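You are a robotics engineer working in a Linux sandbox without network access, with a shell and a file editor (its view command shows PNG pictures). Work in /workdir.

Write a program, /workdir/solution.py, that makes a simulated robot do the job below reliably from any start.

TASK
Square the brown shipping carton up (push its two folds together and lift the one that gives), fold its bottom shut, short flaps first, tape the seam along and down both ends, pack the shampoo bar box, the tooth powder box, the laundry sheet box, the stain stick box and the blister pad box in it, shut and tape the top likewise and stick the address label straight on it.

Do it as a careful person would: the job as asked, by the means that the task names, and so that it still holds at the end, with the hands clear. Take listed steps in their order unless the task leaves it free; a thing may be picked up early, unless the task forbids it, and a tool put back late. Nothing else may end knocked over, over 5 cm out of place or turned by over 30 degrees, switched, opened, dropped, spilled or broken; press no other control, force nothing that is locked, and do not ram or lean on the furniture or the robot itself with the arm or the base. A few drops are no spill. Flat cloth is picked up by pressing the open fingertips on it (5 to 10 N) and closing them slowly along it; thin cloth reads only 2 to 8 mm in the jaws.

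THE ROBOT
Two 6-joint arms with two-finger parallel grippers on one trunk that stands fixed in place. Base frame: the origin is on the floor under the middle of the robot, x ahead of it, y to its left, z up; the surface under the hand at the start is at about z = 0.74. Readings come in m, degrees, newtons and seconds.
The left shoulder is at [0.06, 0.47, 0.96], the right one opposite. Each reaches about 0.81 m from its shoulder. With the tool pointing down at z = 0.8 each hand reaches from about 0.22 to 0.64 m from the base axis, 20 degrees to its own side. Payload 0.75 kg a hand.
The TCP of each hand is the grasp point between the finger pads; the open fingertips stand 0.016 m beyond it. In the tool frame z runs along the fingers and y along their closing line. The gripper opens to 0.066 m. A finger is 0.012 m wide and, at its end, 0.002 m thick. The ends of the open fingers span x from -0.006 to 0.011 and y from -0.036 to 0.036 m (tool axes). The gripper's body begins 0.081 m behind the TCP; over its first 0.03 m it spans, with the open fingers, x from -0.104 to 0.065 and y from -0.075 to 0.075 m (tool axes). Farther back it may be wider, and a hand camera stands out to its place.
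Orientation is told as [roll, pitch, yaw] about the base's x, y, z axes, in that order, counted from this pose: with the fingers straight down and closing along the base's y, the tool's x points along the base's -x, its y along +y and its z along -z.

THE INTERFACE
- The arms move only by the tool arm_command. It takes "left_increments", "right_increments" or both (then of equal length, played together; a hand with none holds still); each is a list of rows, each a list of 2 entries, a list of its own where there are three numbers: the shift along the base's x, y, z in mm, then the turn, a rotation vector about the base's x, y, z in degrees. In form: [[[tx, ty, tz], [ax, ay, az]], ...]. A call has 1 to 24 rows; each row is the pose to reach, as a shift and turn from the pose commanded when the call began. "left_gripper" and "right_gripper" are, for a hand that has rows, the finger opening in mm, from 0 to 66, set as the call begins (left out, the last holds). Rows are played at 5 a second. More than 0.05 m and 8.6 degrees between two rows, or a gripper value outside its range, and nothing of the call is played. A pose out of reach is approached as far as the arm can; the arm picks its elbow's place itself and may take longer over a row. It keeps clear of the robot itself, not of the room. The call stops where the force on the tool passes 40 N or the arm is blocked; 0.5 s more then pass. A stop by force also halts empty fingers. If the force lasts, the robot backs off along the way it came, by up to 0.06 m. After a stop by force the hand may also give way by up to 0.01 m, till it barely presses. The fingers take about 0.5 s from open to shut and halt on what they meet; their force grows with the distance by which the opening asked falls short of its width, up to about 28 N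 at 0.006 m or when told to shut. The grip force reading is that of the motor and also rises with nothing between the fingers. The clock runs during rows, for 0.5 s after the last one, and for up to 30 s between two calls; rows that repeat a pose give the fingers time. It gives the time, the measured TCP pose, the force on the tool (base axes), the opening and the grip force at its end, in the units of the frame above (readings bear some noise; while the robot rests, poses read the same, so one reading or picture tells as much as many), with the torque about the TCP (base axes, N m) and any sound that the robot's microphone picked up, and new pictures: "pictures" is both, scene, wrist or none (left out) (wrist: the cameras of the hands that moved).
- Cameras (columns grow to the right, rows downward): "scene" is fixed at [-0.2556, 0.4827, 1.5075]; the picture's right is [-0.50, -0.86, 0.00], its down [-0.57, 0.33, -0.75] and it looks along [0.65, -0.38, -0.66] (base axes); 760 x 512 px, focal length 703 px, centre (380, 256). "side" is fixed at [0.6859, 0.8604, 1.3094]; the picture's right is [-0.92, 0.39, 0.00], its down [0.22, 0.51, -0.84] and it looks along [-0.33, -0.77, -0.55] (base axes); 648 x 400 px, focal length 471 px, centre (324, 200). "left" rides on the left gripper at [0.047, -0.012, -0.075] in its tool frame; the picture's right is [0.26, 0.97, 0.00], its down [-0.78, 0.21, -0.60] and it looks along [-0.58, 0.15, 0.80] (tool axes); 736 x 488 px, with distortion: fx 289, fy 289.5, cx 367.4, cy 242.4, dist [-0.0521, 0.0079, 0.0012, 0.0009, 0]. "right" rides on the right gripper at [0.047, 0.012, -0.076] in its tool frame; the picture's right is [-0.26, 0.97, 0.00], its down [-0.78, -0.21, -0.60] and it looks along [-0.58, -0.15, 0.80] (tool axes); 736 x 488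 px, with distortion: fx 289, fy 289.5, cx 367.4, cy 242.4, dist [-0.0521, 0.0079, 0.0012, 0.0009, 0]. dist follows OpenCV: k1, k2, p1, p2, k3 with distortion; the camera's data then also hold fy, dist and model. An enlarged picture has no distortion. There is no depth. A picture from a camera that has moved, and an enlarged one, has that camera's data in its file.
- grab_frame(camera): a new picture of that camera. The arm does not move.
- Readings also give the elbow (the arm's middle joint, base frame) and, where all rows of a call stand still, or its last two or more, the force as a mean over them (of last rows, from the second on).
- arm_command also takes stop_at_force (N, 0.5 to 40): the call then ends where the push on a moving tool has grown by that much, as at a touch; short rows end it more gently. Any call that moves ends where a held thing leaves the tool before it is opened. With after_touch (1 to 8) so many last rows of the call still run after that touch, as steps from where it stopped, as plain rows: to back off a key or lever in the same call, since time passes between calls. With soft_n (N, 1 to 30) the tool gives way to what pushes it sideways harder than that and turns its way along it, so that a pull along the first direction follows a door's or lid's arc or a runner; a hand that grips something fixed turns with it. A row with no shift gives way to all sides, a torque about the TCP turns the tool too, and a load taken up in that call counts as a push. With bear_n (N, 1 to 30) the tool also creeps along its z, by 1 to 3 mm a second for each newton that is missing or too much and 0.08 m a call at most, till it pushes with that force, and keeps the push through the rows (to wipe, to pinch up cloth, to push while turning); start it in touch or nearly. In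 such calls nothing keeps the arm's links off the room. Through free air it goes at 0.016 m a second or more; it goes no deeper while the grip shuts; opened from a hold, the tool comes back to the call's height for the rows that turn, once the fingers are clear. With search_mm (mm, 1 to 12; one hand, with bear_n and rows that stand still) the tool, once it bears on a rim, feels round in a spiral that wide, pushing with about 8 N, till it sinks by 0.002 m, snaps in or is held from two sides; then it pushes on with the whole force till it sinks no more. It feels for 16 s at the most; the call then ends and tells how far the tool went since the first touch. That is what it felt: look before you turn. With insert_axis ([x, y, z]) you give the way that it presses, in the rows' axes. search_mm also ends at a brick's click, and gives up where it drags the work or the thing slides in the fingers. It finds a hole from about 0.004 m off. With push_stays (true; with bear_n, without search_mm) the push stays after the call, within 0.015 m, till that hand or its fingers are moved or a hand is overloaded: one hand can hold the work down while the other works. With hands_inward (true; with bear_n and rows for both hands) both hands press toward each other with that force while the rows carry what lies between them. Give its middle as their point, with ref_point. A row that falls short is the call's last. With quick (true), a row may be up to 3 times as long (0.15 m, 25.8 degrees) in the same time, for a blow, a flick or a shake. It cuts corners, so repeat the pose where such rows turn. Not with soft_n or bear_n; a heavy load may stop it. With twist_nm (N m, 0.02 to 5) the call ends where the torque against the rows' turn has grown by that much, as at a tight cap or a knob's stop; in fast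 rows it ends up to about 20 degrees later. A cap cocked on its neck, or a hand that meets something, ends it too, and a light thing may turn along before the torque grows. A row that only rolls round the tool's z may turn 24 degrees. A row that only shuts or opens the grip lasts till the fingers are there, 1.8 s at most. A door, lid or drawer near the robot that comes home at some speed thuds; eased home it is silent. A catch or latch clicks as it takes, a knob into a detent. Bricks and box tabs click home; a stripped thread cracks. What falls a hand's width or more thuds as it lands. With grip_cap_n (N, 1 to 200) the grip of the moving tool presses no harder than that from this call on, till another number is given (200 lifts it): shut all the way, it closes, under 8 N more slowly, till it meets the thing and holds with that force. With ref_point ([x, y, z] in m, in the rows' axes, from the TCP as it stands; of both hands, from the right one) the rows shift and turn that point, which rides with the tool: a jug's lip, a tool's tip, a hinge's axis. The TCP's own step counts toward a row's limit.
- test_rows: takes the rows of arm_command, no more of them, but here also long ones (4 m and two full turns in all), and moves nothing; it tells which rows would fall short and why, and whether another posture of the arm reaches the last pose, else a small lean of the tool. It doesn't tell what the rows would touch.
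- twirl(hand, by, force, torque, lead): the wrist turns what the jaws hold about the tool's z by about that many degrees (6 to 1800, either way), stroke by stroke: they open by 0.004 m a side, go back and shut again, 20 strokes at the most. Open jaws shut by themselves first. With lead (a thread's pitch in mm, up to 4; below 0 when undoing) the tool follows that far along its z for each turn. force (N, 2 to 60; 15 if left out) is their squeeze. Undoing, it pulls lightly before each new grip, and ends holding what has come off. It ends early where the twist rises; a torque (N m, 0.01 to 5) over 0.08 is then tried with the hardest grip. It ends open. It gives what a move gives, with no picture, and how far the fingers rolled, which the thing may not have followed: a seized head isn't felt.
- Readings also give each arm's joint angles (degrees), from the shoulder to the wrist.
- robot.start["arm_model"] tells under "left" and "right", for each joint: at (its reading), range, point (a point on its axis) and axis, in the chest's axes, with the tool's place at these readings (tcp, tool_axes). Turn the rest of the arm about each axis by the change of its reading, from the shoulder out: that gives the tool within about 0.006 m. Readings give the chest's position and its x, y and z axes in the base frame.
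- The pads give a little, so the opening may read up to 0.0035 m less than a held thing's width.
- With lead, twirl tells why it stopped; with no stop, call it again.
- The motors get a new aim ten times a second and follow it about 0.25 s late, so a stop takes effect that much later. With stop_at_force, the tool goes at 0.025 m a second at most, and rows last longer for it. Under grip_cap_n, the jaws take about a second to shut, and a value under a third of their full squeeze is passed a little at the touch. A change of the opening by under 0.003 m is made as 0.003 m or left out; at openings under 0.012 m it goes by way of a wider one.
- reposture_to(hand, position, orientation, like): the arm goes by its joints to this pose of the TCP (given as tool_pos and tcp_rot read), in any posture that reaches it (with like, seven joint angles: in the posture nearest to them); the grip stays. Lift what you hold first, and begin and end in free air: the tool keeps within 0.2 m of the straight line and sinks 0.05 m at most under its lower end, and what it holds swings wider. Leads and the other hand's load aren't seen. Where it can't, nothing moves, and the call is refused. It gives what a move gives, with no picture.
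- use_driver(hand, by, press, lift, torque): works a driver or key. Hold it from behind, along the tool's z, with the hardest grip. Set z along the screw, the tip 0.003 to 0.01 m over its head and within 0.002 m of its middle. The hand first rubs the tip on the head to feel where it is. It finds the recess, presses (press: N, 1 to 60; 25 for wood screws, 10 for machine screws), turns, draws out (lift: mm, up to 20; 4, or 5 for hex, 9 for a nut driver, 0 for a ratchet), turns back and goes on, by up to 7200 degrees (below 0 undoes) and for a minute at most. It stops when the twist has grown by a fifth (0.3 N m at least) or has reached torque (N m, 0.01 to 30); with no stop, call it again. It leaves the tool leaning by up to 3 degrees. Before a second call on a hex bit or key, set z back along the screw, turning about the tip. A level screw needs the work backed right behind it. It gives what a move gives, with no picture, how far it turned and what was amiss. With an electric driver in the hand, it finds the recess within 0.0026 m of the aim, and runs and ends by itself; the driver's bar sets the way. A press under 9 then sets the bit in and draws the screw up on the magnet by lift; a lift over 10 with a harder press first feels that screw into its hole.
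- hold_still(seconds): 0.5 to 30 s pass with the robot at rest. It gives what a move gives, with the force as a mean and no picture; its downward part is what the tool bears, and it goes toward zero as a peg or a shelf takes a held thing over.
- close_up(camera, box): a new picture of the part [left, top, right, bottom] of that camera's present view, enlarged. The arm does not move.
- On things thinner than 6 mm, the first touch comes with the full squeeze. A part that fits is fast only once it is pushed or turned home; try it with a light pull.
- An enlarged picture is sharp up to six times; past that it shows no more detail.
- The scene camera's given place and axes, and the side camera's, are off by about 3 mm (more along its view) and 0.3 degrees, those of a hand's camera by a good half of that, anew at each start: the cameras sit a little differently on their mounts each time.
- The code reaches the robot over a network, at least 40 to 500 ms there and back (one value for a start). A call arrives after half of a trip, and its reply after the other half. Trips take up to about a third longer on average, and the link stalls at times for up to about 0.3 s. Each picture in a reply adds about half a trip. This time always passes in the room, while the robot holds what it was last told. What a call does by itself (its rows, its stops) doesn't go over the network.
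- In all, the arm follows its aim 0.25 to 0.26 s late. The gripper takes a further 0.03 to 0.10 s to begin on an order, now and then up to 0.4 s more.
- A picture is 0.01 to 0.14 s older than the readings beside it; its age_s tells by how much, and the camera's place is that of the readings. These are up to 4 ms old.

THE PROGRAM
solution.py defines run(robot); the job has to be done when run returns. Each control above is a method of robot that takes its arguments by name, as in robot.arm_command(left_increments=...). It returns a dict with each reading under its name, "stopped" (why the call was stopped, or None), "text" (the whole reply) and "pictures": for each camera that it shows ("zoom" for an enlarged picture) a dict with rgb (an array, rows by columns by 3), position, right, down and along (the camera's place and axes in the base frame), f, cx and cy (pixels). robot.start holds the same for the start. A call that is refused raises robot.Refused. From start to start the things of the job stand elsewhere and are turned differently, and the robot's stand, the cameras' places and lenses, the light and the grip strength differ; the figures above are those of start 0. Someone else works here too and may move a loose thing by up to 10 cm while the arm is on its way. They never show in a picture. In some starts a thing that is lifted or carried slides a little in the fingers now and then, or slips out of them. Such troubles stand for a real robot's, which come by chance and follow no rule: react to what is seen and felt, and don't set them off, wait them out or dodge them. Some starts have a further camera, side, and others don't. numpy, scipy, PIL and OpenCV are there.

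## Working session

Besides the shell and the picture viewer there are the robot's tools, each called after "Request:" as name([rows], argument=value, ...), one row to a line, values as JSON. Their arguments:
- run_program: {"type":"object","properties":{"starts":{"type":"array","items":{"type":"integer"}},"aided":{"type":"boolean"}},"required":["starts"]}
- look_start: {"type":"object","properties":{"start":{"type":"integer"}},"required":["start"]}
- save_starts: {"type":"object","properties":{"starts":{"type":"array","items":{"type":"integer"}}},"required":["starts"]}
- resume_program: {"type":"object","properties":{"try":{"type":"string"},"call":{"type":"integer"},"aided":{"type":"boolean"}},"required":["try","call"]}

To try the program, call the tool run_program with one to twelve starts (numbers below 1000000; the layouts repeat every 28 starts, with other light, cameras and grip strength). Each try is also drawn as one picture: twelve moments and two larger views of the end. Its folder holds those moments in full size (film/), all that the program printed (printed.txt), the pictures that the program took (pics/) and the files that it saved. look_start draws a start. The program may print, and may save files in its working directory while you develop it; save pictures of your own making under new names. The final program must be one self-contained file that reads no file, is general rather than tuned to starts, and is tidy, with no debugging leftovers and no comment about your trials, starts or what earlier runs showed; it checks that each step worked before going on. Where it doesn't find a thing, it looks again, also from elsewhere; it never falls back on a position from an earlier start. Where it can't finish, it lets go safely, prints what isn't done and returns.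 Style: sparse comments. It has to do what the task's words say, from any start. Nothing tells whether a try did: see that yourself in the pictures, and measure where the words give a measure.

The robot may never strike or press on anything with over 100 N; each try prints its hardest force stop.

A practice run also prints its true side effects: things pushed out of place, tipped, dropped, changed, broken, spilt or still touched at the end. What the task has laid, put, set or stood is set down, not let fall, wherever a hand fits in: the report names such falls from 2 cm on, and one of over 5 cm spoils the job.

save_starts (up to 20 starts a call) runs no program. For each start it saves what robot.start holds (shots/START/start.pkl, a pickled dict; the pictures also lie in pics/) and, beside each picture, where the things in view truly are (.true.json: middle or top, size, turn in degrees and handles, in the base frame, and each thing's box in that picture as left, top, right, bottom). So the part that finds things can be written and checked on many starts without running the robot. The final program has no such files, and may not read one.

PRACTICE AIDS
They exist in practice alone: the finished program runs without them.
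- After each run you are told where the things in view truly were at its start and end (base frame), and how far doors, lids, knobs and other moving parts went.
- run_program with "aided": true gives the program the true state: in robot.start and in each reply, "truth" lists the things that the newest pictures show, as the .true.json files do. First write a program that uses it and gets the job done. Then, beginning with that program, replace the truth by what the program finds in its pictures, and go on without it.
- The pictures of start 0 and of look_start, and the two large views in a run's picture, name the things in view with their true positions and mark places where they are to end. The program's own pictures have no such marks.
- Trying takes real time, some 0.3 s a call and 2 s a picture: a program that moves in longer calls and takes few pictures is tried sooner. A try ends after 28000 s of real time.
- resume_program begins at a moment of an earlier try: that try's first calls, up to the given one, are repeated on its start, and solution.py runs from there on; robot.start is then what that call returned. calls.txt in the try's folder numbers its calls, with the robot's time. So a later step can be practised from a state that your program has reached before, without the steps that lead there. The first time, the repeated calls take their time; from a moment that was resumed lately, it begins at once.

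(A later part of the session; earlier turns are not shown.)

```bash
cd /workdir; cat src/a_base.py src/b_arm.py src/d_robot.py
```

```text
"""Erects a flat carton, tapes its bottom, packs five boxes, tapes its top and labels it."""
from contextlib import suppress
from functools import cached_property, partial

import cv2
import numpy as np
from scipy.spatial import cKDTree
from scipy.spatial.transform import Rotation

X, Y, Z = np.eye(3)
TOOL0 = np.diag([-1.0, 1.0, -1.0])
HANDS = ("left", "right")
TABLE = 0.74


def vec(*a):
    return np.array(a, float)


def unit(v):
    v = np.asarray(v, float)
    return v / (np.linalg.norm(v) + 1e-12)


def norm(v):
    return float(np.linalg.norm(v))


def grid(*axes):
    return np.stack(np.meshgrid(*axes, indexing="ij"), -1).reshape(-1, len(axes))


def sincos(degrees):
    return np.sin(np.radians(degrees)), np.cos(np.radians(degrees))


def rot(axis, degrees):
    return from_rotvec(unit(axis) * degrees)


def rotvec(R):
    return Rotation.from_matrix(R).as_rotvec(degrees=True)


def from_rotvec(v):
    return cv2.Rodrigues(np.radians(np.array(v, float)))[0]


def wrap(a, period=360.0):
    return (a + period / 2) % period - period / 2


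def heading(v):
    return float(np.degrees(np.arctan2(v[1], v[0])))


def toward(azimuth, dip=0.0):
    a, d = np.radians([azimuth, dip])
    return vec(np.cos(a) * np.cos(d), np.sin(a) * np.cos(d), -np.sin(d))


class Pose:
    def __init__(self, p, R=None):
        self.p = np.array(p, float)
        self.R = np.eye(3) if R is None else np.array(R, float)

    @property
    def yaw(self):
        return heading(self.R[:, 0])

    def __matmul__(self, o):
        if isinstance(o, Pose):
            return Pose(self.p + self.R @ o.p, self.R @ o.R)
        return np.asarray(o, float) @ self.R.T + self.p

    def inv(self):
        return Pose(-self.R.T @ self.p, self.R.T)

    def moved(self, d):
        return Pose(self.p + d, self.R)

    def turned(self, axis, degrees, about=None):
        R = rot(axis, degrees)
        c = self.p if about is None else np.asarray(about, float)
        return Pose(c + R @ (self.p - c), R @ self.R)

    def blend(self, o, s):
        return Pose(self.p + s * (o.p - self.p), from_rotvec(s * rotvec(o.R @ self.R.T)) @ self.R)

    def gap(self, o):
        return norm(o.p - self.p), norm(rotvec(o.R @ self.R.T))


def level(x, y, z, yaw):
    return Pose((x, y, z), rot(Z, yaw))


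def aim(fingers, closing):
    """Tool axes with z along `fingers` and y as near to `closing` as can be."""
    z = unit(fingers)
    y = unit(np.asarray(closing, float) - z * np.dot(closing, z))
    return np.column_stack([np.cross(y, z), y, z])


def from_rpy(rpy):
    return Rotation.from_euler("xyz", rpy, degrees=True).as_matrix() @ TOOL0


def to_rpy(R):
    return Rotation.from_matrix(R @ TOOL0).as_euler("xyz", degrees=True)


class Block:
    """A cuboid."""

    CORNERS = grid(*[(-0.5, 0.5)] * 3)

    def __init__(self, pose, size):
        self.pose, self.size = pose if isinstance(pose, Pose) else Pose(pose), np.array(size, float)

    def at(self, frame):
        return Block(frame @ self.pose, self.size)

    def distance(self, points):
        d = np.abs((points - self.pose.p) @ self.pose.R) - self.size / 2
        return np.linalg.norm(np.maximum(d, 0), axis=-1) + np.minimum(d.max(-1), 0)

    def corners(self):
        return self.pose @ (self.CORNERS * self.size)
class Chain:
    """One arm's kinematics, taken from the robot's own description."""

    def __init__(self, model, chest):
        keep = [0, 1, 3, 4, 5, 6]
        self.at = np.array(model["at"])[keep]
        self.range = np.array(model["range"])[keep]
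        self.point = np.array(model["point"])[keep] + chest
        self.axis = np.array([unit(a) for a in np.array(model["axis"])[keep]])
        self.tool = Pose(np.array(model["tcp"]) + chest, Rotation.from_matrix(np.array(model["tool_axes"]).T).as_matrix())
        self.shoulder, elbow, wrist = self.point[1], self.point[2], self.point[4]
        self.upper, self.fore, self.hand = norm(elbow - self.shoulder), norm(wrist - elbow), norm(self.tool.p - wrist)
        self.side = self.axis[0][2]
        self.crank = np.degrees(np.arccos((elbow - self.shoulder)[2] / self.upper))
        self.crank *= np.sign(np.dot(elbow - self.shoulder, toward(self.side * self.at[0])))
        self.crank -= self.at[1]

    def solve(self, pose, near=None):
        """Joint angles for a tool pose and their margin to the limits (degrees; below 0: out of reach)."""
        w = pose.p - self.hand * pose.R[:, 2] - self.shoulder
        azimuth, d = heading(w), norm(w)
        c = (d * d - self.upper ** 2 - self.fore ** 2) / (2 * self.upper * self.fore)
        bend = np.degrees(np.arccos(np.clip(c, -1, 0.99)))
        lean = np.degrees(np.arctan2(np.hypot(w[0], w[1]), w[2]))
        lean -= np.degrees(np.arctan2(self.fore * np.sin(np.radians(bend)), self.upper + self.fore * np.cos(np.radians(bend))))
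        local = (rot(Z, azimuth) @ rot(Y, lean + bend)).T @ pose.R
        b = np.degrees(np.arccos(np.clip(local[2, 2], -1, 1)))
        a = heading(local[:, 2])
        if near is not None and b < 1.5:
            a, b = self.side * near[3], b * np.cos(np.radians(a - self.side * near[3]))
        best = None
        for roll, pitch in ((a, b), (wrap(a + 180), -b)):
            spin = heading(((rot(Z, roll) @ rot(Y, pitch)).T @ local)[:, 0])
            q = vec(self.side * azimuth, lean - self.crank, bend + self.crank, self.side * roll, pitch, self.side * spin)
            if near is not None:
                q[[3, 5]] = near[[3, 5]] + wrap(q[[3, 5]] - near[[3, 5]])
            cost = -pitch if near is None else np.abs(q - near)[3:].sum()
            if best is None or cost < best[0]:
                best = cost, q
        q = best[1]
        margin = min((q - self.range[:, 0]).min(), (self.range[:, 1] - q).min(), (self.upper + self.fore - d) * 400)
        return q, margin

    def links(self, q):
        """A point and the axis of each joint, and the tool pose."""
        p, R, points, axes = vec(0, 0, 0), np.eye(3), [], []
        for k in range(6):
            points.append(p + R @ self.point[k])
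            axes.append(R @ self.axis[k])
            R = R @ rot(self.axis[k], q[k] - self.at[k])
            p = points[k] - R @ self.point[k]
        return np.array(points), np.array(axes), Pose(p, R) @ self.tool

    def forward(self, q):
        return self.links(q)[2]

    def jacobian(self, q):
        points, axes, tool = self.links(q)
        return np.vstack([np.cross(axes, tool.p - points).T, axes.T])

    def torques(self, q, loads=()):
        """Joint torques of the arm's own weight and of loads (force, place in the tool frame)."""
        points, axes, tool = self.links(q)
        forces = [(1, -7.8 * Z, (points[1] + points[2]) / 2), (2, -8.8 * Z, (points[2] + points[4]) / 2), (5, -7.8 * Z, tool @ vec(0, 0, -0.1))]
        forces += [(5, f, tool @ p) for f, p in loads]
        return sum((np.cross(p - points, f) * axes).sum(1) * (np.arange(6) <= last) for last, f, p in forces)


BODY = np.vstack([grid((-0.018, 0.018), np.linspace(-0.076, 0.076, 5), (-0.075, -0.1)), grid([-0.104], (-0.022, 0.022), [-0.095]),
                  grid([-0.113], (-0.022, 0.022), [-0.118]), grid([-0.075], (-0.022, 0.022), (-0.09, -0.138)),
                  grid([0.064], (-0.022, 0.022), (-0.072, -0.095)), grid((-0.035, 0.035), (-0.035, 0.035), (-0.15, -0.21))])
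PLATFORM = Block((-0.2, 0, 0.44), (0.76, 1.6, 0.8))


def fingers(jaws):
    shape = ((0.006, 0.002, 0.016), (0.011, 0.012, -0.01), (0.02, 0.022, -0.035))
    return np.array([(0.002 + sx * x, sy * (jaws / 2 + y), z) for sy in (-1, 1) for sx in (-1, 1) for x, y, z in shape])


def hand(azimuth, dip, roll=0.0):
    """Tool axes for fingers pointing that way. Roll 0: jaws level, the hand's high side up; 180: down."""
    z = toward(azimuth, dip)
    return rot(z, roll) @ aim(z, toward(azimuth + 90))


def tip_at(p, R, x=0.0025, y=0.0):
    return Pose(p - R @ vec(x, y, 0.016), R)


class Arm:
    """Turns true tool poses into commands that make up for sag, joint friction and encoder offsets."""

    FRICTION = vec(0.15, 0.22, 0.33, 0.22, 0.18, 0.14)
    LOADED_FRICTION = vec(0, 0.08, 0.02, 0, 0, 0)
    SAG = vec(0.85, 0.15, 0.14, 0.62, 0.35, 1.0)
    FLEX = vec(0, 0.03, 0.1, 0.5, 0.1, 0)

    def __init__(self, name, start):
        self.name = name
        self.chain = Chain(start["arm_model"][name], np.array(start["chest position"], float))
        self.offset, self.drift, self.bias, self.way = np.zeros((4, 6))
        self.push, self.point = vec(0, 0, 0), vec(0, 0, 0.016)
        self.empty()
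        self.read(start)
        self.resume()

    def read(self, reply):
        self.told = Pose(reply[self.name + "_tool_pos"], from_rpy(reply[self.name + "_tcp_rot"]))
        self.q = self.chain.solve(self.told, np.delete(reply[self.name + "_joint angles"], 2))[0]
        self.width, self.force = reply[self.name + "_gripper_width"], np.array(reply[self.name + "_ft_force"], float)

    def empty(self):
        self.cargo, self.load, self.held = None, [], []

    def strain(self, q):
        return self.chain.torques(q, self.load + [(-self.push, self.point)])

    def true_joints(self, q):
        return q + self.offset + self.FLEX * self.strain(q)

    @property
    def pose(self):
        return self.chain.forward(self.true_joints(self.q))

    def let_be(self):
        """Take the place where the tool stands as its goal."""
        self.goal, self.aim = self.pose, self.q.copy()

    def resume(self):
        """Start anew from the command that holds the arm where it is."""
        self.let_be()
        self.sent = self.chain.forward(self.q - self.SAG * self.strain(self.q) - self.drift)

    def command(self, pose):
        q = self.chain.solve(pose, self.aim + self.offset)[0] - self.offset
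        weight = self.strain(q)
        q -= self.FLEX * weight
        step = q - self.aim
        self.way = np.clip(self.way + step / 0.04, -1, 1)
        self.bias *= np.exp(-np.abs(step).max() / 40)
        self.goal, self.aim = pose, q
        band = self.FRICTION + self.LOADED_FRICTION * np.abs(weight)
        low, high = self.chain.range.T
        return self.chain.forward(np.clip(q - self.SAG * weight + band * self.way - self.drift - self.bias, low + 1, high - 1))

    def learn(self):
        """Put what the free arm is off by down to the model."""
        off = np.clip(self.q - self.aim, -1, 1)
        self.drift, self.bias = np.clip(self.drift + 0.35 * off, -1, 1), np.clip(self.bias + 0.65 * off, -1, 1)
        self.aim = self.q.copy()

    def ease(self, poses):
        """The least margin of these poses to the joints' limits and to a straight wrist (degrees)."""
        return min(min(margin, q[4] - 6) for q, margin in map(self.chain.solve, poses))

    def drawn_in(self, pose, margin=4):
        """The pose, brought toward the shoulder as far as it takes to reach it."""
        way = unit((self.chain.shoulder - pose.p) * (1, 1, 0))
        return next((p for p in (pose.moved(d * way) for d in np.arange(0, 0.2, 0.01)) if self.chain.solve(p)[1] > margin), pose)

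    def in_sight(self):
        """The corners of each finger and of what they hold, as the hand's camera has them before it."""
        shape = ((0.009, 0.006, 0.019), (0.014, 0.016, -0.01), (0.03, 0.029, -0.048))
        finger = np.array([(0.002 + sx * x, self.width / 2 + dy, z) for sx in (-1, 1) for x, y, z in shape for dy in (-0.003, y)])
        return [finger, finger * (1, -1, 1), *[Block(b.pose, b.size + 0.01).corners() for b in self.held]]

    def room(self, pose, jaws, blocks):
        """How far the hand, its load and the forearm stay from the blocks (m), and the joints from their limits (degrees)."""
        q, margin = self.chain.solve(pose)
        if margin < 0:
            return 0, margin
        joints = self.chain.links(q)[0]
        points = np.vstack([np.linspace(joints[4], joints[2], 6), pose @ np.vstack([BODY, fingers(jaws), *[b.corners() for b in self.held]])])
        gaps = np.min([b.distance(points) for b in [*blocks, PLATFORM]], 0)
        return min(gaps[:6].min() - 0.04, gaps[6:].min(), points[6:6 + len(BODY), 2].min() - TABLE), min(margin, q[4] - 6)

    @property
    def tip(self):
        return self.pose @ self.point

    @property
    def lag(self):
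        return self.goal.p - self.pose.p
class Trouble(Exception):
    """A step did not work."""


def each(value):
    return dict.fromkeys(HANDS, value)


class Machine:
    """Moves both arms."""

    def __init__(self, robot):
        self.robot = robot
        self.arms = {name: Arm(name, robot.start) for name in HANDS}
        self.left, self.right = self.arms.values()
        self.stopped, self.rips = None, 0

    def obstacles(self):
        return []

    def touch_with(self, left, right=None):
        self.left.point, self.right.point = vec(*left), vec(*(right or left))

    def move(self, left=None, right=None, speed=0.15, turn=37.0, grip=None, push=None, rest=0, may_stop=False, **options):
        """Take the hands along their poses, leg by leg in step (m/s, degrees/s). By hand: grip in mm, push in N at the end."""
        grip = dict(grip or {})
        push = {name: (self.arms[name].push, np.zeros(3) + force) for name, force in (push or {}).items()}
        paths = {name: [] for name in [*grip, *push]}
        paths.update({name: [p] if isinstance(p, Pose) else list(p) for name, p in zip(HANDS, (left, right)) if p is not None})
        legs = max(1, *map(len, paths.values()))
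        for name, path in paths.items():
            path.insert(0, self.arms[name].goal)
            path += [path[-1]] * (legs + 1 - len(path))
        gaps = np.array([[path[k].gap(path[k + 1]) for k in range(legs)] for path in paths.values()])
        marks = np.r_[0, np.cumsum((gaps / (0.2 * vec(speed, turn))).max((0, 2)) + 1e-6)]
        marks *= max([1] + [norm(b - a) / 3 / marks[-1] for a, b in push.values()])
        tail = min(0.25 * marks[-1], 0.3) if marks[-1] > 0.5 else 0
        times = np.linspace(0, marks[-1] - tail, int(np.ceil(marks[-1] - tail - 1e-3)) + 1)[1:].tolist()
        times += [marks[-1]] * (rest + (tail > 0 or not times))
        arms = [self.arms[name] for name in paths]
        rows = [[arm.sent for arm in arms]]
        for time in times:
            s = np.interp(time, marks, np.arange(legs + 1))
            k = min(int(s), legs - 1)
            for name, (old, new) in push.items():
                self.arms[name].push = old + (new - old) * time / marks[-1]
            last, row = rows[-1], [arm.command(paths[arm.name][k].blend(paths[arm.name][k + 1], s - k)) for arm in arms]
            parts = int(max((a.gap(b) / vec(0.048, 8.4)).max() for a, b in zip(last, row))) + 1
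            rows += [[a.blend(b, (n + 1) / parts) for a, b in zip(last, row)] for n in range(parts)]
        for first in range(1, len(rows), 24):
            call = dict(options)
            for arm, poses in zip(arms, zip(*rows[first:first + 24])):
                call[arm.name + "_increments"] = [[(1000 * (p.p - arm.sent.p)).tolist(), rotvec(p.R @ arm.sent.R.T).tolist()] for p in poses]
                arm.sent = poses[-1]
                if arm.name in grip:
                    call[arm.name + "_gripper"] = float(grip.pop(arm.name))
            reply = self.robot.arm_command(**call)
            self.stopped = reply.get("stopped") or ("out of reach" if "out of reach" in reply["text"] else None)
            self.rips += "rip" in str(reply.get("heard"))
            for arm in self.arms.values():
                arm.read(reply)
                if self.stopped:
                    arm.push = vec(0, 0, 0)
                    arm.resume()
            if self.stopped and may_stop:
                return False
            if self.stopped:
                raise Trouble(f"the arms were stopped: {self.stopped}")
        return True

    def both(self, pairs, **options):
        """Move both hands at the card. It may slip off a finger on the way."""
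        for _ in range(2):
            if self.move(*zip(*pairs), may_stop=True, **options):
                return
            if "left the tool" not in self.stopped:
                raise Trouble(f"the arms were stopped: {self.stopped}")
            pairs = pairs[-1:]
        self.move(*zip(*pairs), **options)

    def settle(self, *arms, within=0.0008, tries=1):
        """Bring free hands exactly to their goals."""
        for _ in range(tries):
            off = [arm for arm in arms if norm(arm.lag) > within]
            for arm in off:
                arm.learn()
            if off:
                self.move(**{arm.name: arm.goal for arm in off})

    def feel(self, *arms, first=0.006, reach=0.02, step=0.003):
        """Step the hands down until each is held up."""
        free = {arm: (arm.goal, arm.tip[2]) for arm in arms}
        for far in np.arange(first, reach + step / 2, step):
            self.move(**{arm.name: pose.moved(-far * Z) for arm, (pose, _) in free.items()}, speed=0.025)
            free = {arm: start for arm, start in free.items() if far - (start[1] - arm.tip[2]) < 0.0025}
            if not free:
                return True
        return False

    def route(self, arm, goal):
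        """The way by the joints to a pose or to joint angles, arched over what is in the way."""
        here = arm.chain.solve(arm.goal, arm.aim + arm.offset)[0]
        there = arm.chain.solve(goal)[0] if isinstance(goal, Pose) else goal
        steps, blocks, arches = np.linspace(0, 1, 25), self.obstacles(), []
        path = [arm.chain.forward(here + s * (there - here)) for s in steps]
        path = [p.moved(max(0, min(path[0].p[2], path[-1].p[2]) - p.p[2]) * Z) for p in path]
        need = min(0.025, *(arm.room(p, arm.width, blocks)[0] - 0.002 for p in (path[0], path[-1])))
        for height in np.arange(0, 0.2, 0.04):
            arch = [p.moved(height * min(1, 5 * s, 5 - 5 * s) * Z) for p, s in zip(path, steps)]
            arches.append((min(arm.room(p, arm.width, blocks)[0] for p in arch[1:-1]) - 0.02 * height, arch))
            if arches[-1][0] + 0.02 * height >= need:
                break
        return max(arches, key=lambda a: a[0])[1][1:]

    def swing(self, left=None, right=None, **options):
        paths = {name: self.route(self.arms[name], goal) for name, goal in zip(HANDS, (left, right)) if goal is not None}
        return self.move(**paths, **{"speed": 0.2, **options})
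```

```bash
cd /workdir; cat src/c_cam.py src/e_fit.py src/g_calib.py
```

```text
BARE, WHITE, BROWN, ORANGE, RED, YELLOW, GREEN, TEAL, BLUE, PINK, DARK, UNSEEN = range(12)
TABLE_COLOUR = vec(204, 188, 157)


def hue_chart():
    """The colour class by log(red / green) and log(blue / green), counted from the bare table's."""
    lines = [((0, 0), (0.015, -0.07)), ((-0.05, 0.12), (-0.1, 0.17)), ((0.15, -0.22), (0.22, -0.56)), ((0.33, -0.7), (0.45, -2.9)),
             ((0.75, -0.1), (1.4, -1.1)), ((0.04, -0.4), (0.12, -2.9)), ((-0.24, -0.07), (-1, -0.85)), ((-0.32, 0.13), (-1.9, 0.1)),
             ((-0.24, 0.3), (-1.2, 0.7)), ((0.2, 0.18), (0.5, 0.3))]
    tree = cKDTree(np.vstack([np.linspace(a, b, 60) for a, b in lines]))
    return (tree.query(grid(np.arange(-200, 200), np.arange(-300, 100)) / 100)[1] // 60).astype(np.uint8).reshape(400, 400)


HUES = hue_chart()


def weigh(*pairs):
    """Per colour class: how much it speaks for a thing or against it."""
    weights = np.zeros(12, np.float32)
    for kinds, weight in pairs:
        weights[np.array(kinds)] = weight
    return weights


class View:
    """A picture without distortion, with its camera."""

    def __init__(self, picture, name):
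        self.name, self.rgb = name, np.asarray(picture["rgb"])
        self.told = Pose(picture["position"], Rotation.from_matrix(np.column_stack([picture[k] for k in ("right", "down", "along")])).as_matrix())
        self.f, self.c = vec(picture["f"], picture.get("fy", picture["f"])), vec(picture["cx"], picture["cy"])
        self.size = vec(self.rgb.shape[1], self.rgb.shape[0])
        self.pose, self.slack, self.table, self.hidden = self.told, 5, TABLE_COLOUR, []
        if np.any(picture.get("dist")):
            K = np.array([[self.f[0], 0, self.c[0]], [0, self.f[1], self.c[1]], [0, 0, 1]])
            self.rgb = cv2.undistort(self.rgb, K, np.array(picture["dist"], float))

    def depth(self, points):
        return (points - self.pose.p) @ self.pose.R[:, 2]

    def steepness(self, points):
        d = self.pose.p - points
        return np.maximum(d[..., 2], 0) / np.linalg.norm(d, axis=-1)

    def project(self, points, pose=None):
        pose = pose or self.pose
        p = (np.asarray(points, float) - pose.p) @ pose.R
        return np.clip(p[..., :2] / np.maximum(p[..., 2:], 1e-4), -9, 9) * self.f + self.c

    def sample(self, image, pixels, outside=0, how=cv2.INTER_LINEAR):
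        px = np.asarray(pixels, np.float32)
        flat = px.reshape(-1, px.shape[-2], 2)
        got = cv2.remap(image, flat[..., 0], flat[..., 1], how, borderMode=cv2.BORDER_CONSTANT, borderValue=outside)
        return got.reshape(px.shape[:-1] + image.shape[2:])

    def kinds_at(self, points):
        return self.sample(self.kinds, self.project(points), UNSEEN, cv2.INTER_NEAREST)

    @cached_property
    def logs(self):
        return np.log(cv2.GaussianBlur(self.rgb.astype(np.float32), (0, 0), 0.6) + 4)

    @cached_property
    def kinds(self):
        f = self.logs - np.log(self.table + 4).astype(np.float32)
        a, b = (np.clip(100 * (f[..., k] - f[..., 1]) + zero + 0.5, 0, 399).astype(int) for k, zero in ((0, 200), (2, 300)))
        kinds = HUES[a, b]
        dimmest = vec(-0.85, -0.7, -1.2, -1.2, -1.2, -1.1, -1.3, -1.1, -0.85, -1.1)
        kinds = np.where(f.max(2) < dimmest[kinds], np.uint8(DARK), kinds)
        for points in self.hidden:
            cv2.fillConvexPoly(kinds, cv2.convexHull(self.project(points).astype(np.int32)), UNSEEN)
        return kinds


def table_colour(views):
    """The commonest pale colour on the table's plane."""
    spots = grid(np.arange(0.3, 0.66, 0.01), np.arange(-0.6, 0.6, 0.01), [TABLE])
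    f = np.vstack([v.sample(v.logs, v.project(spots)) for v in views])
    hue = f[:, [0, 2]] - f[:, 1:2]
    if np.sum(f[:, 1] > np.log(254)) > 0.1 * np.sum(f[:, 1] > 4.5):
        return 1.5 * TABLE_COLOUR
    pale = (f[:, 1] > 4.5) & (np.abs(hue - (0.07, -0.19)) < (0.11, 0.12)).all(1)
    if pale.sum() < 30:
        return views[0].table
    f, hue = f[pale], hue[pale]
    crowd = cKDTree(hue).query_ball_point(hue[::7], 0.02, return_length=True)
    return np.exp(np.median(f[np.abs(hue - hue[::7][crowd.argmax()]).max(1) < 0.03], 0)) - 4
def refine(residuals, x, spread, scale, rounds=2, worth=1):
    """Robust Gauss-Newton fit of x, held near 0 by its spread."""
    x = np.array(x, float)
    for _ in range(rounds):
        r = residuals(x)
        J = np.column_stack([(residuals(x + 0.01 * d) - r) / 0.01 for d in np.eye(len(x))])
        step = np.zeros(len(x))
        for _ in range(5):
            w = worth / (1 + ((r + J @ step) / scale) ** 2) / scale ** 2
            H = J.T @ (J * w[:, None]) + np.diag(spread ** -2.0)
            step = -np.linalg.solve(H, J.T @ (w * r) + x / spread ** 2)
        x += step
    return x, np.sqrt(np.diag(np.linalg.inv(H)))


class Outline:
    """Points on the edges of some blocks, and where pictures show the rim of their silhouette."""

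    def __init__(self, blocks, weights, spacing):
        self.weights, rows = weights, []
        for k, block in enumerate(blocks):
            for axis, bit in enumerate((4, 2, 1)):
                n = round(block.size[axis] / spacing)
                rows += [(8 * k + a, 8 * k + a + bit, (i + 0.5) / n) for a in range(8) if not a & bit for i in range(n)]
        self.a, self.b, self.s = map(np.array, zip(*rows))

    def points(self, blocks):
        corners = np.vstack([b.corners() for b in blocks])
        return corners[self.a] + self.s[:, None] * (corners[self.b] - corners[self.a])

    def rim(self, view, blocks, off):
        """Which points lie on the silhouette's rim, their pixels, outward normals and pixels per mm."""
        corners, points = np.vstack([b.corners() for b in blocks]), self.points(blocks)
        both, part = np.vstack([points, corners]), np.r_[self.a, :len(corners)] // 8
        depth, px = view.depth(both), view.project(both)
        mask = np.zeros(view.rgb.shape[:2], np.uint8)
        for k in range(len(blocks)):
            hull = px[(part == k) & (depth > 0.02)]
            if len(hull) > 2:
                cv2.fillConvexPoly(mask, cv2.convexHull((16 * hull).astype(np.int32)), 1, shift=4)
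        px, depth = px[:len(points)], depth[:len(points)]
        t = view.project(points + 0.01 * (corners[self.b] - corners[self.a])) - px
        n = t[:, ::-1] * (1, -1) / (np.linalg.norm(t, axis=1, keepdims=True) + 1e-9)
        side = np.subtract(*(view.sample(mask, px + d * n, 9, cv2.INTER_NEAREST).astype(int) for d in (-1.7, 1.7)))
        k = np.nonzero((np.abs(side) == 1) & (depth > 0.04))[0]
        zoom = view.f[0] / depth[k] / 1000
        n = n[k] * side[k, None]
        return k, px[k] + zoom[:, None] * off[:2] + n * off[2], n, zoom

    def across(self, view, px, n, steps):
        return self.weights[view.sample(view.kinds, px[:, None] + steps[..., None] * n[:, None], UNSEEN, cv2.INTER_NEAREST)]

    def find(self, view, blocks, off, reach):
        """Look across the rim, as far as `reach` mm, for where the thing's colours give way to others."""
        k, px, n, zoom = self.rim(view, blocks, off)
        if not len(k):
            return k, px, n, zoom
        pitch = np.maximum(reach * zoom, 3)[:, None] / 12
        steps = np.arange(-19.5, 20) * pitch
        total = np.cumsum(self.across(view, px, n, steps), 1)
        inner, outer = (total[:, 6:-6] - total[:, :-12]) / 6, (total[:, 12:] - total[:, 6:-6]) / 6
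        places = steps[:, 6:-6] + pitch / 2
        best, rows = ((inner - outer) * (1 - 0.4 * (places / pitch / 14) ** 2)).argmax(1), np.arange(len(k))
        good = (inner[rows, best] > 0.45) & (outer[rows, best] < -0.45)
        return k[good], (px + places[rows, best, None] * n)[good], n[good], zoom[good]

    def agreement(self, views, blocks, offs):
        """The share of the rim in sight that the pictures bear out, and how many points do."""
        good = bad = 0
        for view, off in zip(views, offs):
            k, px, n, zoom = self.rim(view, blocks, off)
            if len(k):
                inner, outer = self.across(view, px, n, np.maximum(4 * zoom, 2.5)[:, None] * (-1, 1)).T
                good, bad = good + np.sum((inner > 0) & (outer < 0)), bad + np.sum((inner < 0) | (outer > 0.9))
        return good / (good + bad + 3), good


class Fit:
    """A shape, given as blocks by its parameters, fitted to its silhouettes. Each picture may be a little off and its colours may bleed."""

    def __init__(self, views, shape, spread, weights, reach=25, spacing=0.012):
        outline, m = Outline(shape(np.zeros(len(spread))), weights, spacing), len(spread)
        spread = np.r_[spread, np.ravel([(v.slack, v.slack, 0.7) for v in views])]
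        x = np.zeros(len(spread))
        for far in [reach] + [r for r in (40, 25, 15, 9, 5, 4) if r <= reach]:
            blocks = shape(x[:m])
            seen = [outline.find(v, blocks, off, far) for v, off in zip(views, x[m:].reshape(-1, 3))]
            points = outline.points(blocks)
            slopes = np.array([(outline.points(shape(x[:m] + 0.1 * d)) - points) / 0.1 for d in np.eye(m)])

            def residuals(y, x=x):
                moved = points + np.tensordot(y[:m] - x[:m], slopes, 1)
                return np.concatenate([(((v.project(moved[k]) - px) * n).sum(1) + off[2]) / zoom + n @ off[:2]
                                       for v, (k, px, n, zoom), off in zip(views, seen, y[m:].reshape(-1, 3))])

            worth = np.concatenate([np.minimum(zoom, 1) * 15 / (len(k) + 30) for k, px, n, zoom in seen])
            x, doubt = refine(residuals, x, spread, max(far / 3, 1.5), 1, worth)
        self.x, self.doubt, self.offs = x[:m], doubt[:m], x[m:].reshape(-1, 3)
        self.share, self.support = outline.agreement(views, shape(self.x), self.offs)


class Plan:
    """The table from above, in cells."""

    CELL = 0.004
    XS, YS = np.arange(0.12, 0.92, CELL), np.arange(-0.8, 0.8, CELL)

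    @classmethod
    def spots(cls, z):
        return grid(cls.XS, cls.YS, [z]).reshape(len(cls.XS), -1, 3)

    @classmethod
    def evidence(cls, views, weights, z):
        """What the pictures say of each cell at that height. Steep views count most."""
        spots = cls.spots(z)
        votes = np.array([weights[v.kinds_at(spots)] for v in views])
        say = np.array([v.steepness(spots) ** 2 for v in views]) * (votes != 0)
        return ((votes * say).sum(0) / (say.sum(0) + 0.15)).astype(np.float32)

    @classmethod
    def search(cls, evidence, blocks, yaws, count=1, setting=None):
        """The likeliest places (x, y, yaw) for the footprint of the blocks, which stands out from its setting."""
        half = int((max(np.linalg.norm(b.corners()[:, :2], axis=1).max() for b in blocks + [setting or blocks[0]]) + 0.012) / cls.CELL) + 1
        span, scores = cls.CELL * np.arange(-half, half + 1), []
        for yaw in yaws:
            cells = grid(span, span, [0]) @ rot(Z, yaw)
            gap = lambda b: b.distance(cells + b.pose.p[2] * Z).reshape(len(span), -1)
            off = np.min([gap(b) for b in blocks], 0)
            inside, around = off <= 0, (off > 0) & (gap(setting) < 0 if setting else off < 0.012)
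            kernel = inside / inside.sum() - (1 if setting else 0.5) * around / around.sum()
            scores.append(cv2.filter2D(evidence, -1, kernel.astype(np.float32), borderType=cv2.BORDER_CONSTANT))
        best, turn, places = np.max(scores, 0), np.argmax(scores, 0), []
        for _ in range(count):
            i, j = np.unravel_index(best.argmax(), best.shape)
            places.append((cls.XS[i], cls.YS[j], yaws[turn[i, j]]))
            best[max(i - 10, 0):i + 11, max(j - 10, 0):j + 11] = -9
        return places

    @classmethod
    def read(cls, chart, points):
        i, j = (np.clip(np.rint((points[..., k] - axis[0]) / cls.CELL).astype(int), 0, len(axis) - 1) for k, axis in enumerate((cls.XS, cls.YS)))
        return chart[i, j]
def flat_outline(slots):
    """Points on the rim of the flat carton's upper face, with the rim's direction and its outward side."""
    left, slot, right, gap = -(LONG + SHORT) / 2, (SHORT - LONG) / 2, (LONG + SHORT) / 2, 0.0025
    at = lambda u, w: vec(u, w, 0.0068 + 0.0059 * min((u - left) / SHORT, 1))
    sides = [(at(left, -0.045), at(left, 0.045), -X, 5), (at(right, -0.045), at(right, 0.045), X, 5)]
    for s in (1, -1):
        near, short, long = s * 0.055, s * 0.1338, s * HALF
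        sides += [(at(left + gap, short), at(slot - gap, short), s * Y, 8), (at(slot + gap, long), at(right - gap, long), s * Y, 14),
                  (at(left + gap, near), at(left + gap, short), -X, 5), (at(right - gap, near), at(right - gap, long), X, 5)]
        if slots:
            sides += [(at(slot - gap, near), at(slot - gap, short), X, 4), (at(slot + gap, near), at(slot + gap, long), -X, 4)]
    rows = [(p, unit(b - a), out) for a, b, out, n in sides for p in np.linspace(a, b, n + 2)[1:-1]]
    return [np.array(column) for column in zip(*rows)]


def flat_edges(view, camera, points, along, outward, reach):
    """Look across the rim, as far as `reach` pixels, for where the face's colour ends. Gives which points were found, the pixels and normals."""
    def tones(px):
        f = view.sample(view.logs, px)
        return np.stack([f[..., 0] - f[..., 2], f[..., 0] - f[..., 1], f.mean(-1)], -1)

    inner = view.project(np.vstack([s * points + (1 - s) * points.mean(0) for s in (0.4, 0.7)]), camera)
    brown = view.sample(view.kinds, inner, UNSEEN, cv2.INTER_NEAREST) == BROWN
    inner = tones(inner[brown] if brown.sum() > 5 else inner)
    face = np.median(inner[inner[:, 2] > np.percentile(inner[:, 2], 85) - 0.5], 0)
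    px = view.project(points, camera)
    t = view.project(points + 1e-3 * along, camera) - px
    t /= np.linalg.norm(t, axis=1)[:, None] + 1e-9
    n = t[:, ::-1] * (1, -1)
    n *= np.sign(((view.project(points + 1e-3 * outward, camera) - px) * n).sum(1))[:, None]
    s = np.arange(-reach - 3, reach + 3.1, 0.5)
    profile = np.mean([tones(px[:, None] + s[:, None] * n[:, None] + k * t[:, None]) for k in (-1, 0, 1)], 0)
    f = np.dstack([profile[..., 0], np.exp(profile[..., 2] - face[2])])
    inside = (np.abs(profile[:, :-6] - face) < (0.15, 0.07, 0.5)).all(2)
    step = np.linalg.norm(f[:, 6:] - f[:, :-6], axis=2) * inside * np.exp(-0.5 * (s[3:-3] / reach) ** 2)
    k, rows = step.argmax(1), np.arange(len(px))
    fine = np.linalg.norm(f[:, 4:-2] - f[:, 2:-4], axis=2)
    w = np.maximum(fine - 0.3 * fine[rows, k][:, None], 0) * (np.abs(np.arange(step.shape[1]) - k[:, None]) <= 3)
    found = px + ((w * s[3:-3]).sum(1) / (w.sum(1) + 1e-9))[:, None] * n
    good = (step[rows, k] > 0.2) & (tones(found + 7 * n)[:, 2] > face[2] - 0.9)
    return np.nonzero(good)[0], found[good], n[good]


def calibrate(views, arms, flat, first_reach=45):
    """Fit the joints' zero errors, the cameras' mounts and the flat carton's pose to pictures of it. Also gives the worst picture's share of good edges."""
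    names = sorted({v.name for v in views})
    spread = np.r_[8, 8, 1.5, [1.2, 0.7, 0.5, 3.5, 1.2, 3.5] * 2,
                   np.ravel([(1.2, 1.2, 1.2, 0.2, 0.2, 0.2) if name in arms else (2, 2, 3, 0.2, 0.2, 0.2) for name in names])]
    bent = [v.q + Arm.FLEX * arms[v.name].chain.torques(v.q) if v.name in arms else None for v in views]

    def parts(x):
        return dict(zip(arms, x[3:15].reshape(2, 6))), {name: Pose(y[:3] / 1000, from_rotvec(y[3:])) for name, y in zip(names, x[15:].reshape(-1, 6))}

    def cameras(x):
        offsets, mounts = parts(x)
        return [(v.told if q is None else arms[v.name].chain.forward(q + offsets[v.name]) @ v.mount) @ mounts[v.name] for v, q in zip(views, bent)]

    def misses(x):
        rim = nudged(flat, x) @ points
        return [((v.project(rim[k], camera) - px) * n).sum(1) for v, camera, (k, px, n) in zip(views, cameras(x), seen)]

    x = np.zeros(len(spread))
    for reach in (first_reach, 30, 18, 10, 5, 3):
        points, along, outward = flat_outline(reach <= 5)
        pose = nudged(flat, x)
        seen = [flat_edges(v, camera, pose @ points, along @ pose.R.T, outward @ pose.R.T, reach) for v, camera in zip(views, cameras(x))]
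        x = refine(lambda y: np.concatenate(misses(y)), x, spread, max(reach / 4, 0.8))[0]
    return nudged(flat, x), *parts(x), min(np.sum(np.abs(r) < 1.5) / len(points) for v, r in zip(views, misses(x)) if v.name in arms)
```

```bash
cd /workdir; cat src/f_things.py src/f_things2.py src/h_watch.py
```

```text
LONG, SHORT, CARD = 0.24, 0.17, 0.0035
HALF_LONG, HALF_SHORT, FLAP, HALF = 0.051, 0.047, 0.086, 0.1366
TOP = HALF_LONG + CARD
FRONT, RIGHT, BACK, LEFT = range(4)
STAGES = OPEN, SHORT_IN, LONG_IN, SPRUNG, SHUT = (0, 0, 0, 0), (0, 56, 0, 56), (30, 80, 30, 80), (52, 87, 52, 87), (90, 90, 90, 90)
FLAT = Block((0, 0, 0.0062), (LONG + SHORT + 0.002, 2 * HALF - 0.002, 0.0085))
BOXES = {"shampoo bar": (GREEN, (0.07, 0.05, 0.034)), "tooth powder": (TEAL, (0.07, 0.045, 0.036)), "laundry sheet": (BLUE, (0.1, 0.052, 0.03)),
         "stain stick": (YELLOW, (0.095, 0.034, 0.032)), "blister pad": (PINK, (0.08, 0.048, 0.026))}
GUN_LEVEL, LABEL_LEVEL = TABLE + 0.029, TABLE + 0.075
GUN = [Block((-0.0885, -0.016, 0.003), (0.13, 0.02, 0.032)), Block(level(0.1227, -0.026, 0.003, -44.6), (0.075, 0.004, 0.048))]
GUN += [Block(level(0.0356, 0.012, 0.003, a), (0.101, 0.02, 0.046)) for a in np.arange(0, 180, 22.5)]
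GUN_HULL = [Block((-0.0885, -0.016, 0), (0.13, 0.024, 0.044)), Block((0.0356, 0, 0), (0.1, 0.12, 0.058)), Block((0.12, -0.028, 0), (0.07, 0.07, 0.058))]
LABEL = Block((0, 0, 0), (0.114, 0.076, 0.0004))
FEEDER = Block((0.026, 0, -0.038), (0.118, 0.12, 0.075))
CARDBOARD = weigh(([BROWN], 1), ([ORANGE], 0.8), ([BARE, WHITE], -1), ([GREEN, TEAL, BLUE, PINK], -0.7))
GUN_COLOURS = weigh(([RED, ORANGE], 1), ([PINK], 0.5), ([BARE, WHITE], -1), ([BROWN], -0.7))


def nudged(pose, x):
    return Pose(pose.p + vec(x[0], x[1], 0) / 1000, rot(Z, x[2]) @ pose.R)


def place(views, blocks, weights, guess, reach=25, spacing=0.01):
    """Slide and turn a thing on the table till it fits the pictures."""
    fit = Fit(views, lambda x: [b.at(nudged(guess, x)) for b in blocks], vec(40, 40, 25), weights, reach, spacing)
    fit.pose = nudged(guess, fit.x)
    return fit


def best_of(fits, share=0.5, support=12):
    """The first of the fits that is plainly right, else the best one that will do."""
    best = None
    for fit in fits:
        if fit.share > share and fit.support >= support and fit.doubt[:2].max() < 9 and (not best or fit.share > best.share):
            best = fit
            if fit.share > 0.85:
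                break
    return best


def kinds_over(views, block):
    return np.array([v.kinds_at(block.pose @ (grid(*[np.linspace(-0.48, 0.48, 6)] * 3) * block.size)) for v in views])


def share_of(views, block, *colours):
    """How much of the block shows these colours, where it is in sight."""
    kinds = kinds_over(views, block)
    return np.isin(kinds, colours).sum() / (np.sum(kinds < DARK) + 10)


def find_flat(views):
    """The flat carton's middle, its x toward the fold that gives. That is the end farther from the slots of the upper face."""
    places = Plan.search(Plan.evidence(views, CARDBOARD, TABLE + 0.01), [FLAT], np.arange(-150, 30, 5))
    fit = best_of(place(views, [FLAT], CARDBOARD, level(x, y, TABLE, yaw), 40, 0.015) for x, y, yaw in places)
    if fit:
        def slots(pose):
            dips = []
            for v in views:
                spots = pose @ grid(-0.035 + np.linspace(-0.012, 0.012, 25), np.r_[-0.12:-0.06:8j, 0.06:0.12:8j], [0.012]).reshape(25, -1, 3)
                light, card = v.sample(v.logs[..., 0], v.project(spots)), (v.kinds_at(spots) == BROWN)[[0, 1, -2, -1]].all(0)
                dips += list((np.median(light, 0) - light.min(0))[card])
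            return np.median(dips) if len(dips) > 3 else np.nan

        other = fit.pose.turned(Z, 180)
        return other if slots(other) > 1.5 * slots(fit.pose) + 0.05 else fit.pose


def find_box(views, name, near=None):
    """A box as it lies: a block whose x is the longer side of its footprint."""
    colour, (a, b, c) = BOXES[name]
    weights = weigh(([colour], 1), ([WHITE], 0.7 if colour == BLUE else 0.3), ([BARE], -1), ([BROWN], -0.7))
    if colour == BLUE:
        weights[PINK] = 0.6

    def fitted(size, guess):
        fit = place(views, [Block((0, 0, 0), size)], weights, guess, 15, 0.006)
        fit.block, fit.share = Block(fit.pose, size), fit.share - 0.08 * (size[2] != c)
        fit.share *= share_of(views, fit.block, colour) > 0.08 and np.mean(kinds_over(views, fit.block) < DARK, 1).max() > 0.5
        return fit

    def tries():
        if near:
            yield fitted(near.size, near.pose)
        for size in ((a, b, c), (a, c, b), (b, c, a)):
            z = TABLE + max(c, size[2] / 2)
            own = cv2.GaussianBlur(Plan.evidence(views, weigh((range(DARK), -0.01), ([colour], 1)), z), (0, 0), 5)
            own = cv2.dilate(own, cv2.getStructuringElement(cv2.MORPH_ELLIPSE, (35, 35))) if colour == BLUE else own
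            evidence = np.where(own > 0.25 * own.max(), Plan.evidence(views, weights, z), np.float32(-1))
            for x, y, yaw in Plan.search(evidence, [Block((0, 0, 0), size)], np.arange(0, 180, 15), 2 if size[2] == c else 1):
                yield fitted(size, level(x, y, TABLE + size[2] / 2, yaw))

    fit = best_of(tries())
    return fit and fit.block


def find_gun(views, near=None):
    def fitted(guess):
        fit = place(views, GUN, GUN_COLOURS, guess)
        fit.share *= share_of(views, GUN[0].at(fit.pose), RED) > 0.5
        return fit

    def tries():
        if near:
            yield fitted(near)
        for x, y, yaw in Plan.search(Plan.evidence(views, GUN_COLOURS, GUN_LEVEL + 0.015), GUN, np.arange(-180, 180, 10), 3):
            yield fitted(level(x, y, GUN_LEVEL, yaw))

    fit = best_of(tries(), 0.45, 20)
    return fit and fit.pose


def find_label(views, near=None):
    """The label's middle, its x pointing from the free end into the dark feeder."""
    def fitted(guess):
        steep = [v for v in views if v.steepness(guess.p) > 0.4] or views
        fit = place(steep, [LABEL], weigh(([WHITE], 1), ([DARK], -1), ([BARE], -0.7)), guess, 15, 0.006)
        rim = np.vstack([grid(np.linspace(-0.015, 0.07, 8), (-0.05, 0.05), [0]), grid([0.072], np.linspace(-0.04, 0.04, 8), [0])])
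        around = np.concatenate([v.kinds_at(fit.pose @ rim) for v in steep])
        fit.share *= np.sum(around == DARK) > 0.7 * np.sum(around != UNSEEN)
        return fit

    def tries():
        if near:
            yield fitted(near)
        evidence = Plan.evidence(views, weigh((range(DARK), 0.2), ([WHITE], 1), ([DARK], -1)), LABEL_LEVEL)
        for x, y, yaw in Plan.search(evidence, [LABEL], np.arange(-180, 180, 10), 4, FEEDER):
            yield fitted(level(x, y, LABEL_LEVEL, yaw))

    fit = best_of(tries(), 0.55)
    return fit and fit.pose


def find_table(views, least):
    """A frame on the table's front edge whose x points onto the table, and how far the table runs to the left of it."""
    spots = Plan.spots(TABLE)
    plans = [(v.sample(v.logs, v.project(spots)), v.kinds_at(spots) == BARE) for v in views]

    def rims(axis, way):
        onward = lambda chart, cells: np.roll(chart, -way * cells, axis)
        return sum(np.clip(np.linalg.norm(onward(logs, 1) - onward(logs, -1), axis=2) - 0.06, 0, 0.25)
                   * onward(bare, 2) * onward(bare, 5) * (onward(logs[..., 1], -2) > 3.6) for logs, bare in plans)

    front, line = rims(0, 1), grid([0], np.arange(-0.55, 0.55, 0.008), [0])
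    edge = max((level(x, 0, TABLE, yaw) for x in np.arange(0.14, 0.4, 0.004) for yaw in range(-12, 13)), key=lambda e: Plan.read(front, e @ line).sum())
    ys = np.arange(min(least, 0.75), 0.78, 0.004)
    ends = np.median(Plan.read(cv2.dilate(rims(1, -1), np.ones((1, 5))), edge @ grid(np.arange(0.02, 0.45, 0.008), ys, [0])).reshape(-1, len(ys)), 0)
    return edge, ys[ends.argmax()] if ends.max() > 0.05 else ys[-1]
class Carton:
    """The opened carton. Its x runs along the long walls, its z toward the upper flaps. Flap angles count inward."""

    def __init__(self, pose, corner=90.0, upper=OPEN, lower=OPEN):
        self.pose, self.corner, self.upper, self.lower, self.yaw = pose, corner, vec(*upper), vec(*lower), pose.yaw

    @property
    def standing(self):
        return self.pose.R[2, 2] > 0.9

    def but(self, **changes):
        return Carton(**{"pose": self.pose, "corner": self.corner, "upper": self.upper, "lower": self.lower, **changes})

    def hinge(self, k, end=1):
        """A flap's crease: x along it, y out of the carton, z along the unfolded flap."""
        sin, cos = sincos(self.corner)
        side = 1 if k in (RIGHT, BACK) else -1
        if k in (FRONT, BACK):
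            p, out = side * SHORT / 2 * vec(cos, sin, 0) + end * HALF_LONG * Z, side * Y
        else:
            p, out = side * LONG / 2 * X + end * HALF_SHORT * Z, side * vec(sin, -cos, 0)
        return self.pose @ Pose(p, np.column_stack([end * out[1] * X - end * out[0] * Y, out, end * Z]))

    def flap(self, k, angle):
        return self.hinge(k) @ Pose((0, 0, 0), rot(X, angle))

    def blocks(self):
        plates = []
        for k, (length, half) in enumerate(((LONG, HALF_LONG), (SHORT, HALF_SHORT)) * 2):
            plates.append(Block((0, CARD / 2, -half), (length + CARD, CARD, 2 * half)).at(self.hinge(k)))
            for end, angle in ((1, self.upper[k]), (-1, self.lower[k])):
                plates.append(Block((0, 0, FLAP / 2), (length - 0.005, CARD, FLAP)).at(self.hinge(k, end) @ Pose((0, CARD / 2, 0), rot(X, angle))))
        return plates

    def hull(self):
        corners = self.pose.inv() @ np.vstack([b.corners() for b in self.blocks()])
        return Block((corners.min(0) + corners.max(0)) / 2, np.ptp(corners, axis=0)).at(self.pose)

    def resting(self):
        return self.but(pose=self.pose.moved((TABLE - min(b.corners()[:, 2].min() for b in self.blocks())) * Z))


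def find_carton(views, guess, skew=3.0, flaps=4.0, others=()):
    """Fit the carton's place, its corner and its upper flaps, which may be off by about `skew` and `flaps` degrees."""
    def fitted(start):
        make = lambda x: start.but(pose=nudged(start.pose, x), corner=start.corner + x[3], upper=start.upper + x[4:]).resting()
        fit = Fit(views, lambda x: make(x).blocks(), np.r_[30, 30, 15, skew, np.zeros(4) + flaps], CARDBOARD, 25, 0.015)
        fit.carton = make(fit.x)
        return fit

    def tries():
        yield from map(fitted, (guess, *others))
        if guess.standing:
            yield from (fitted(guess.but(upper=upper)) for upper in STAGES if np.abs(guess.upper - upper).max() > 15)
        blocks = guess.resting().blocks()
        points = Outline(blocks, CARDBOARD, 0.04).points(blocks) - guess.pose.p
        shifts = grid(*[np.arange(-0.135, 0.14, 0.015)] * 2, [0])
        turns = np.arange(-50, 51, 10)
        scores = [sum(CARDBOARD[v.kinds_at(shifts[:, None] + guess.pose.p + points @ rot(Z, turn).T)].sum(1) for v in views) for turn in turns]
        k, n = np.unravel_index(np.argmax(scores), np.shape(scores))
        yield fitted(guess.but(pose=guess.pose.moved(shifts[n]).turned(Z, turns[k])))

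    fit = best_of(tries(), 0.6, 60)
    return fit and fit.carton
class Watching(Machine):
    """Keeps track of where things are."""

    def __init__(self, robot):
        super().__init__(robot)
        self.fixed = {name: View(p, name) for name, p in robot.start["pictures"].items() if name in ("scene", "side")}
        self.tables, self.mounts, self.boxes, self.zones = {}, {}, {}, []
        self.flat = self.carton = self.gun = self.label = None

    def obstacles(self, but=None):
        skip = but, self.left.cargo, self.right.cargo
        blocks = [box for name, box in self.boxes.items() if name not in skip]
        if self.gun and "gun" not in skip:
            blocks += [b.at(self.gun) for b in GUN_HULL]
        if self.label:
            blocks.append(FEEDER.at(self.label))
        if self.carton:
            blocks.append(self.carton.hull())
        return blocks

    def picture(self, name, at=None, half=0.25):
        """A hand camera's view, or a fixed camera's, enlarged round a place."""
        whole, box = self.fixed.get(name), None
        if whole and at is not None:
            span = whole.size / whole.size[1] * whole.f[0] * half / norm(whole.pose.p - at)
            box = np.clip(whole.project(at) + np.outer((-1, 1), span), 0, whole.size).astype(int)
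        if box is not None and np.ptp(box, axis=0).min() > 30:
            view = View(self.robot.close_up(camera=name, box=box.ravel().tolist())["pictures"]["zoom"], name)
        else:
            view = View(self.robot.grab_frame(camera=name)["pictures"][name], name)
        if not whole:
            arm = self.arms[name]
            view.q, view.mount, view.slack = arm.q.copy(), arm.told.inv() @ view.told, 20
            view.pose, view.hidden = arm.pose @ view.mount, [arm.pose @ points for points in arm.in_sight()]
        if self.mounts:
            view.pose, view.slack = view.pose @ self.mounts[name], 2
        view.table = self.tables[name] if name in self.tables else table_colour([view])
        return view

    def look(self, at=None, half=0.25, hands=HANDS):
        return [self.picture(name, at, half) for name in (*self.fixed, *hands)]

    def past_carton(self, views):
        """The views, with the carton blanked out."""
        for view in views if self.carton else ():
            view.hidden.append(self.carton.hull().corners())
        return views

    def facing(self, arm, eye, at):
        """A handy pose at `eye` from which the hand's camera sees a place."""
        def cost(pose):
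            q, margin = arm.chain.solve(pose)
            return np.abs(q - arm.q).max() - 20 * min(margin, q[4] - 10, 20) - 2e4 * min(arm.room(pose, 0.066, blocks)[0], 0.03)

        d, blocks = unit(at - eye), self.obstacles()
        return min((Pose(eye, rot(d, roll) @ aim(d, X) @ rot(Y, 17)) for roll in range(0, 360, 30)), key=cost)

    def watch(self, at, find, what, hands=HANDS, offset=(-0.06, 0.28, 0.21), half=0.25):
        """Look at a place with the hands drawn back to their sides, and again from elsewhere if `find` gives nothing."""
        for k, shift in enumerate(((0, 0, 0), (0.07, 0.03, 0.05), (-0.05, -0.06, 0.1))):
            eyes = {name: at + (vec(*offset) + shift) * (1, 1 if name == "left" else -1, 1) for name in hands}
            self.swing(**{name: self.facing(self.arms[name], eye, at) for name, eye in eyes.items()},
                       grip={name: 66 for name in hands if not self.arms[name].cargo}, rest=1)
            found = find(self.look(at, half + 0.12 * k, hands))
            if found:
                return found
        raise Trouble(f"{what} is not to be seen where it should be")

    def see_flat(self):
        self.flat = self.watch(self.flat.p if self.flat else vec(0.42, 0, TABLE), find_flat, "the flat carton", offset=(-0.06, 0.22, 0.26), half=0.3)
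        return self.flat

    def see_carton(self, guess=None, **looseness):
        self.carton = guess = (guess or self.carton).resting()
        self.carton = self.watch(guess.pose.p, lambda views: find_carton(views, guess, **looseness), "the carton")
        return self.carton

    def glance(self, **looseness):
        """Check on the carton without moving the hands."""
        self.carton = find_carton(self.look(self.carton.pose.p), self.carton, **looseness) or self.carton
        return self.carton

    def see_gun(self):
        self.gun = self.watch(self.gun.p, lambda views: find_gun(self.past_carton(views), self.gun), "the tape gun", ["right"], (-0.1, 0.02, 0.22), 0.2)

    def see_label(self):
        self.label = self.watch(self.label.p, lambda views: find_label(views, self.label), "the label", ["right"], (-0.08, 0, 0.15), 0.12)

    def learn_arms(self):
        """Look at the flat carton from several postures to learn where the hands truly are."""
        self.mounts = {}
        self.flat = find_flat(self.look(hands=())) or self.see_flat()
        views = self.look(hands=())
        for x, y, z, roll in ((0.33, 0.14, 0.96, -30), (0.27, 0.32, 0.94, -100), (0.47, 0.28, 0.94, -95), (0.52, 0.38, 0.94, 105)):
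            eyes = [(vec(x, side * y, z), unit(self.flat.p - vec(x, side * y, z)), side * roll) for side in (1, -1)]
            self.swing(*[Pose(p, rot(d, spin) @ aim(d, np.cross(Z, d)) @ rot(Y, 17)) for p, d, spin in eyes], rest=1)
            for name, arm in self.arms.items():
                arm.learn()
                views.append(self.picture(name))
        fit = next((fit for fit in (calibrate(views, self.arms, self.flat, reach) for reach in (45, 70, 30)) if fit[3] > 0.25), None)
        if not fit:
            raise Trouble("the pictures of the flat carton don't agree")
        self.flat, offsets, self.mounts, _ = fit
        self.tables = {name: table_colour([v for v in views if v.name == name]) for name in self.mounts}
        for name, arm in self.arms.items():
            arm.offset = offsets[name]
            arm.let_be()

    def chart_table(self, views):
        """Note where a box may be put."""
        spots = Plan.spots(TABLE)
        self.edge, end = find_table(views, max(box.corners()[:, 1].max() for box in self.boxes.values()) + 0.01)
        self.bare = Plan.evidence(views, weigh((range(DARK), -1), ([BARE], 1)), TABLE) > 0.3
        for box in self.boxes.values():
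            self.bare |= box.distance(spots) < 0.02
        along, across, _ = (self.edge.inv() @ spots).transpose(2, 0, 1)
        self.bare &= (along > 0) & (across < end - 0.015)

    def survey(self):
        """Find the table's edge, the boxes, the tape gun and the label."""
        views, found = self.look(hands=()), {}
        finders = {"tape gun": find_gun, "label": find_label, **{name: partial(find_box, name=name) for name in BOXES}}
        for k, (left, right) in enumerate((((0.3, 0.36), (0.33, -0.28)), ((0.48, 0.28), (0.46, -0.42)), ((0.48, 0.5), (0.3, -0.5)), ((0.44, 0.12), (0.44, -0.16)))):
            self.swing(*[Pose((*p, 1.03), hand(0, 90)) for p in (left, right)], rest=1)
            views += [self.picture(name) for name in HANDS]
            if k:
                found = {name: found.get(name) or find(views) for name, find in finders.items()}
                if all(found.values()):
                    self.gun, self.label, self.boxes = found.pop("tape gun"), found.pop("label"), found
                    return self.chart_table(views)
        raise Trouble("not found: " + ", ".join(name for name in found if not found[name]))
```

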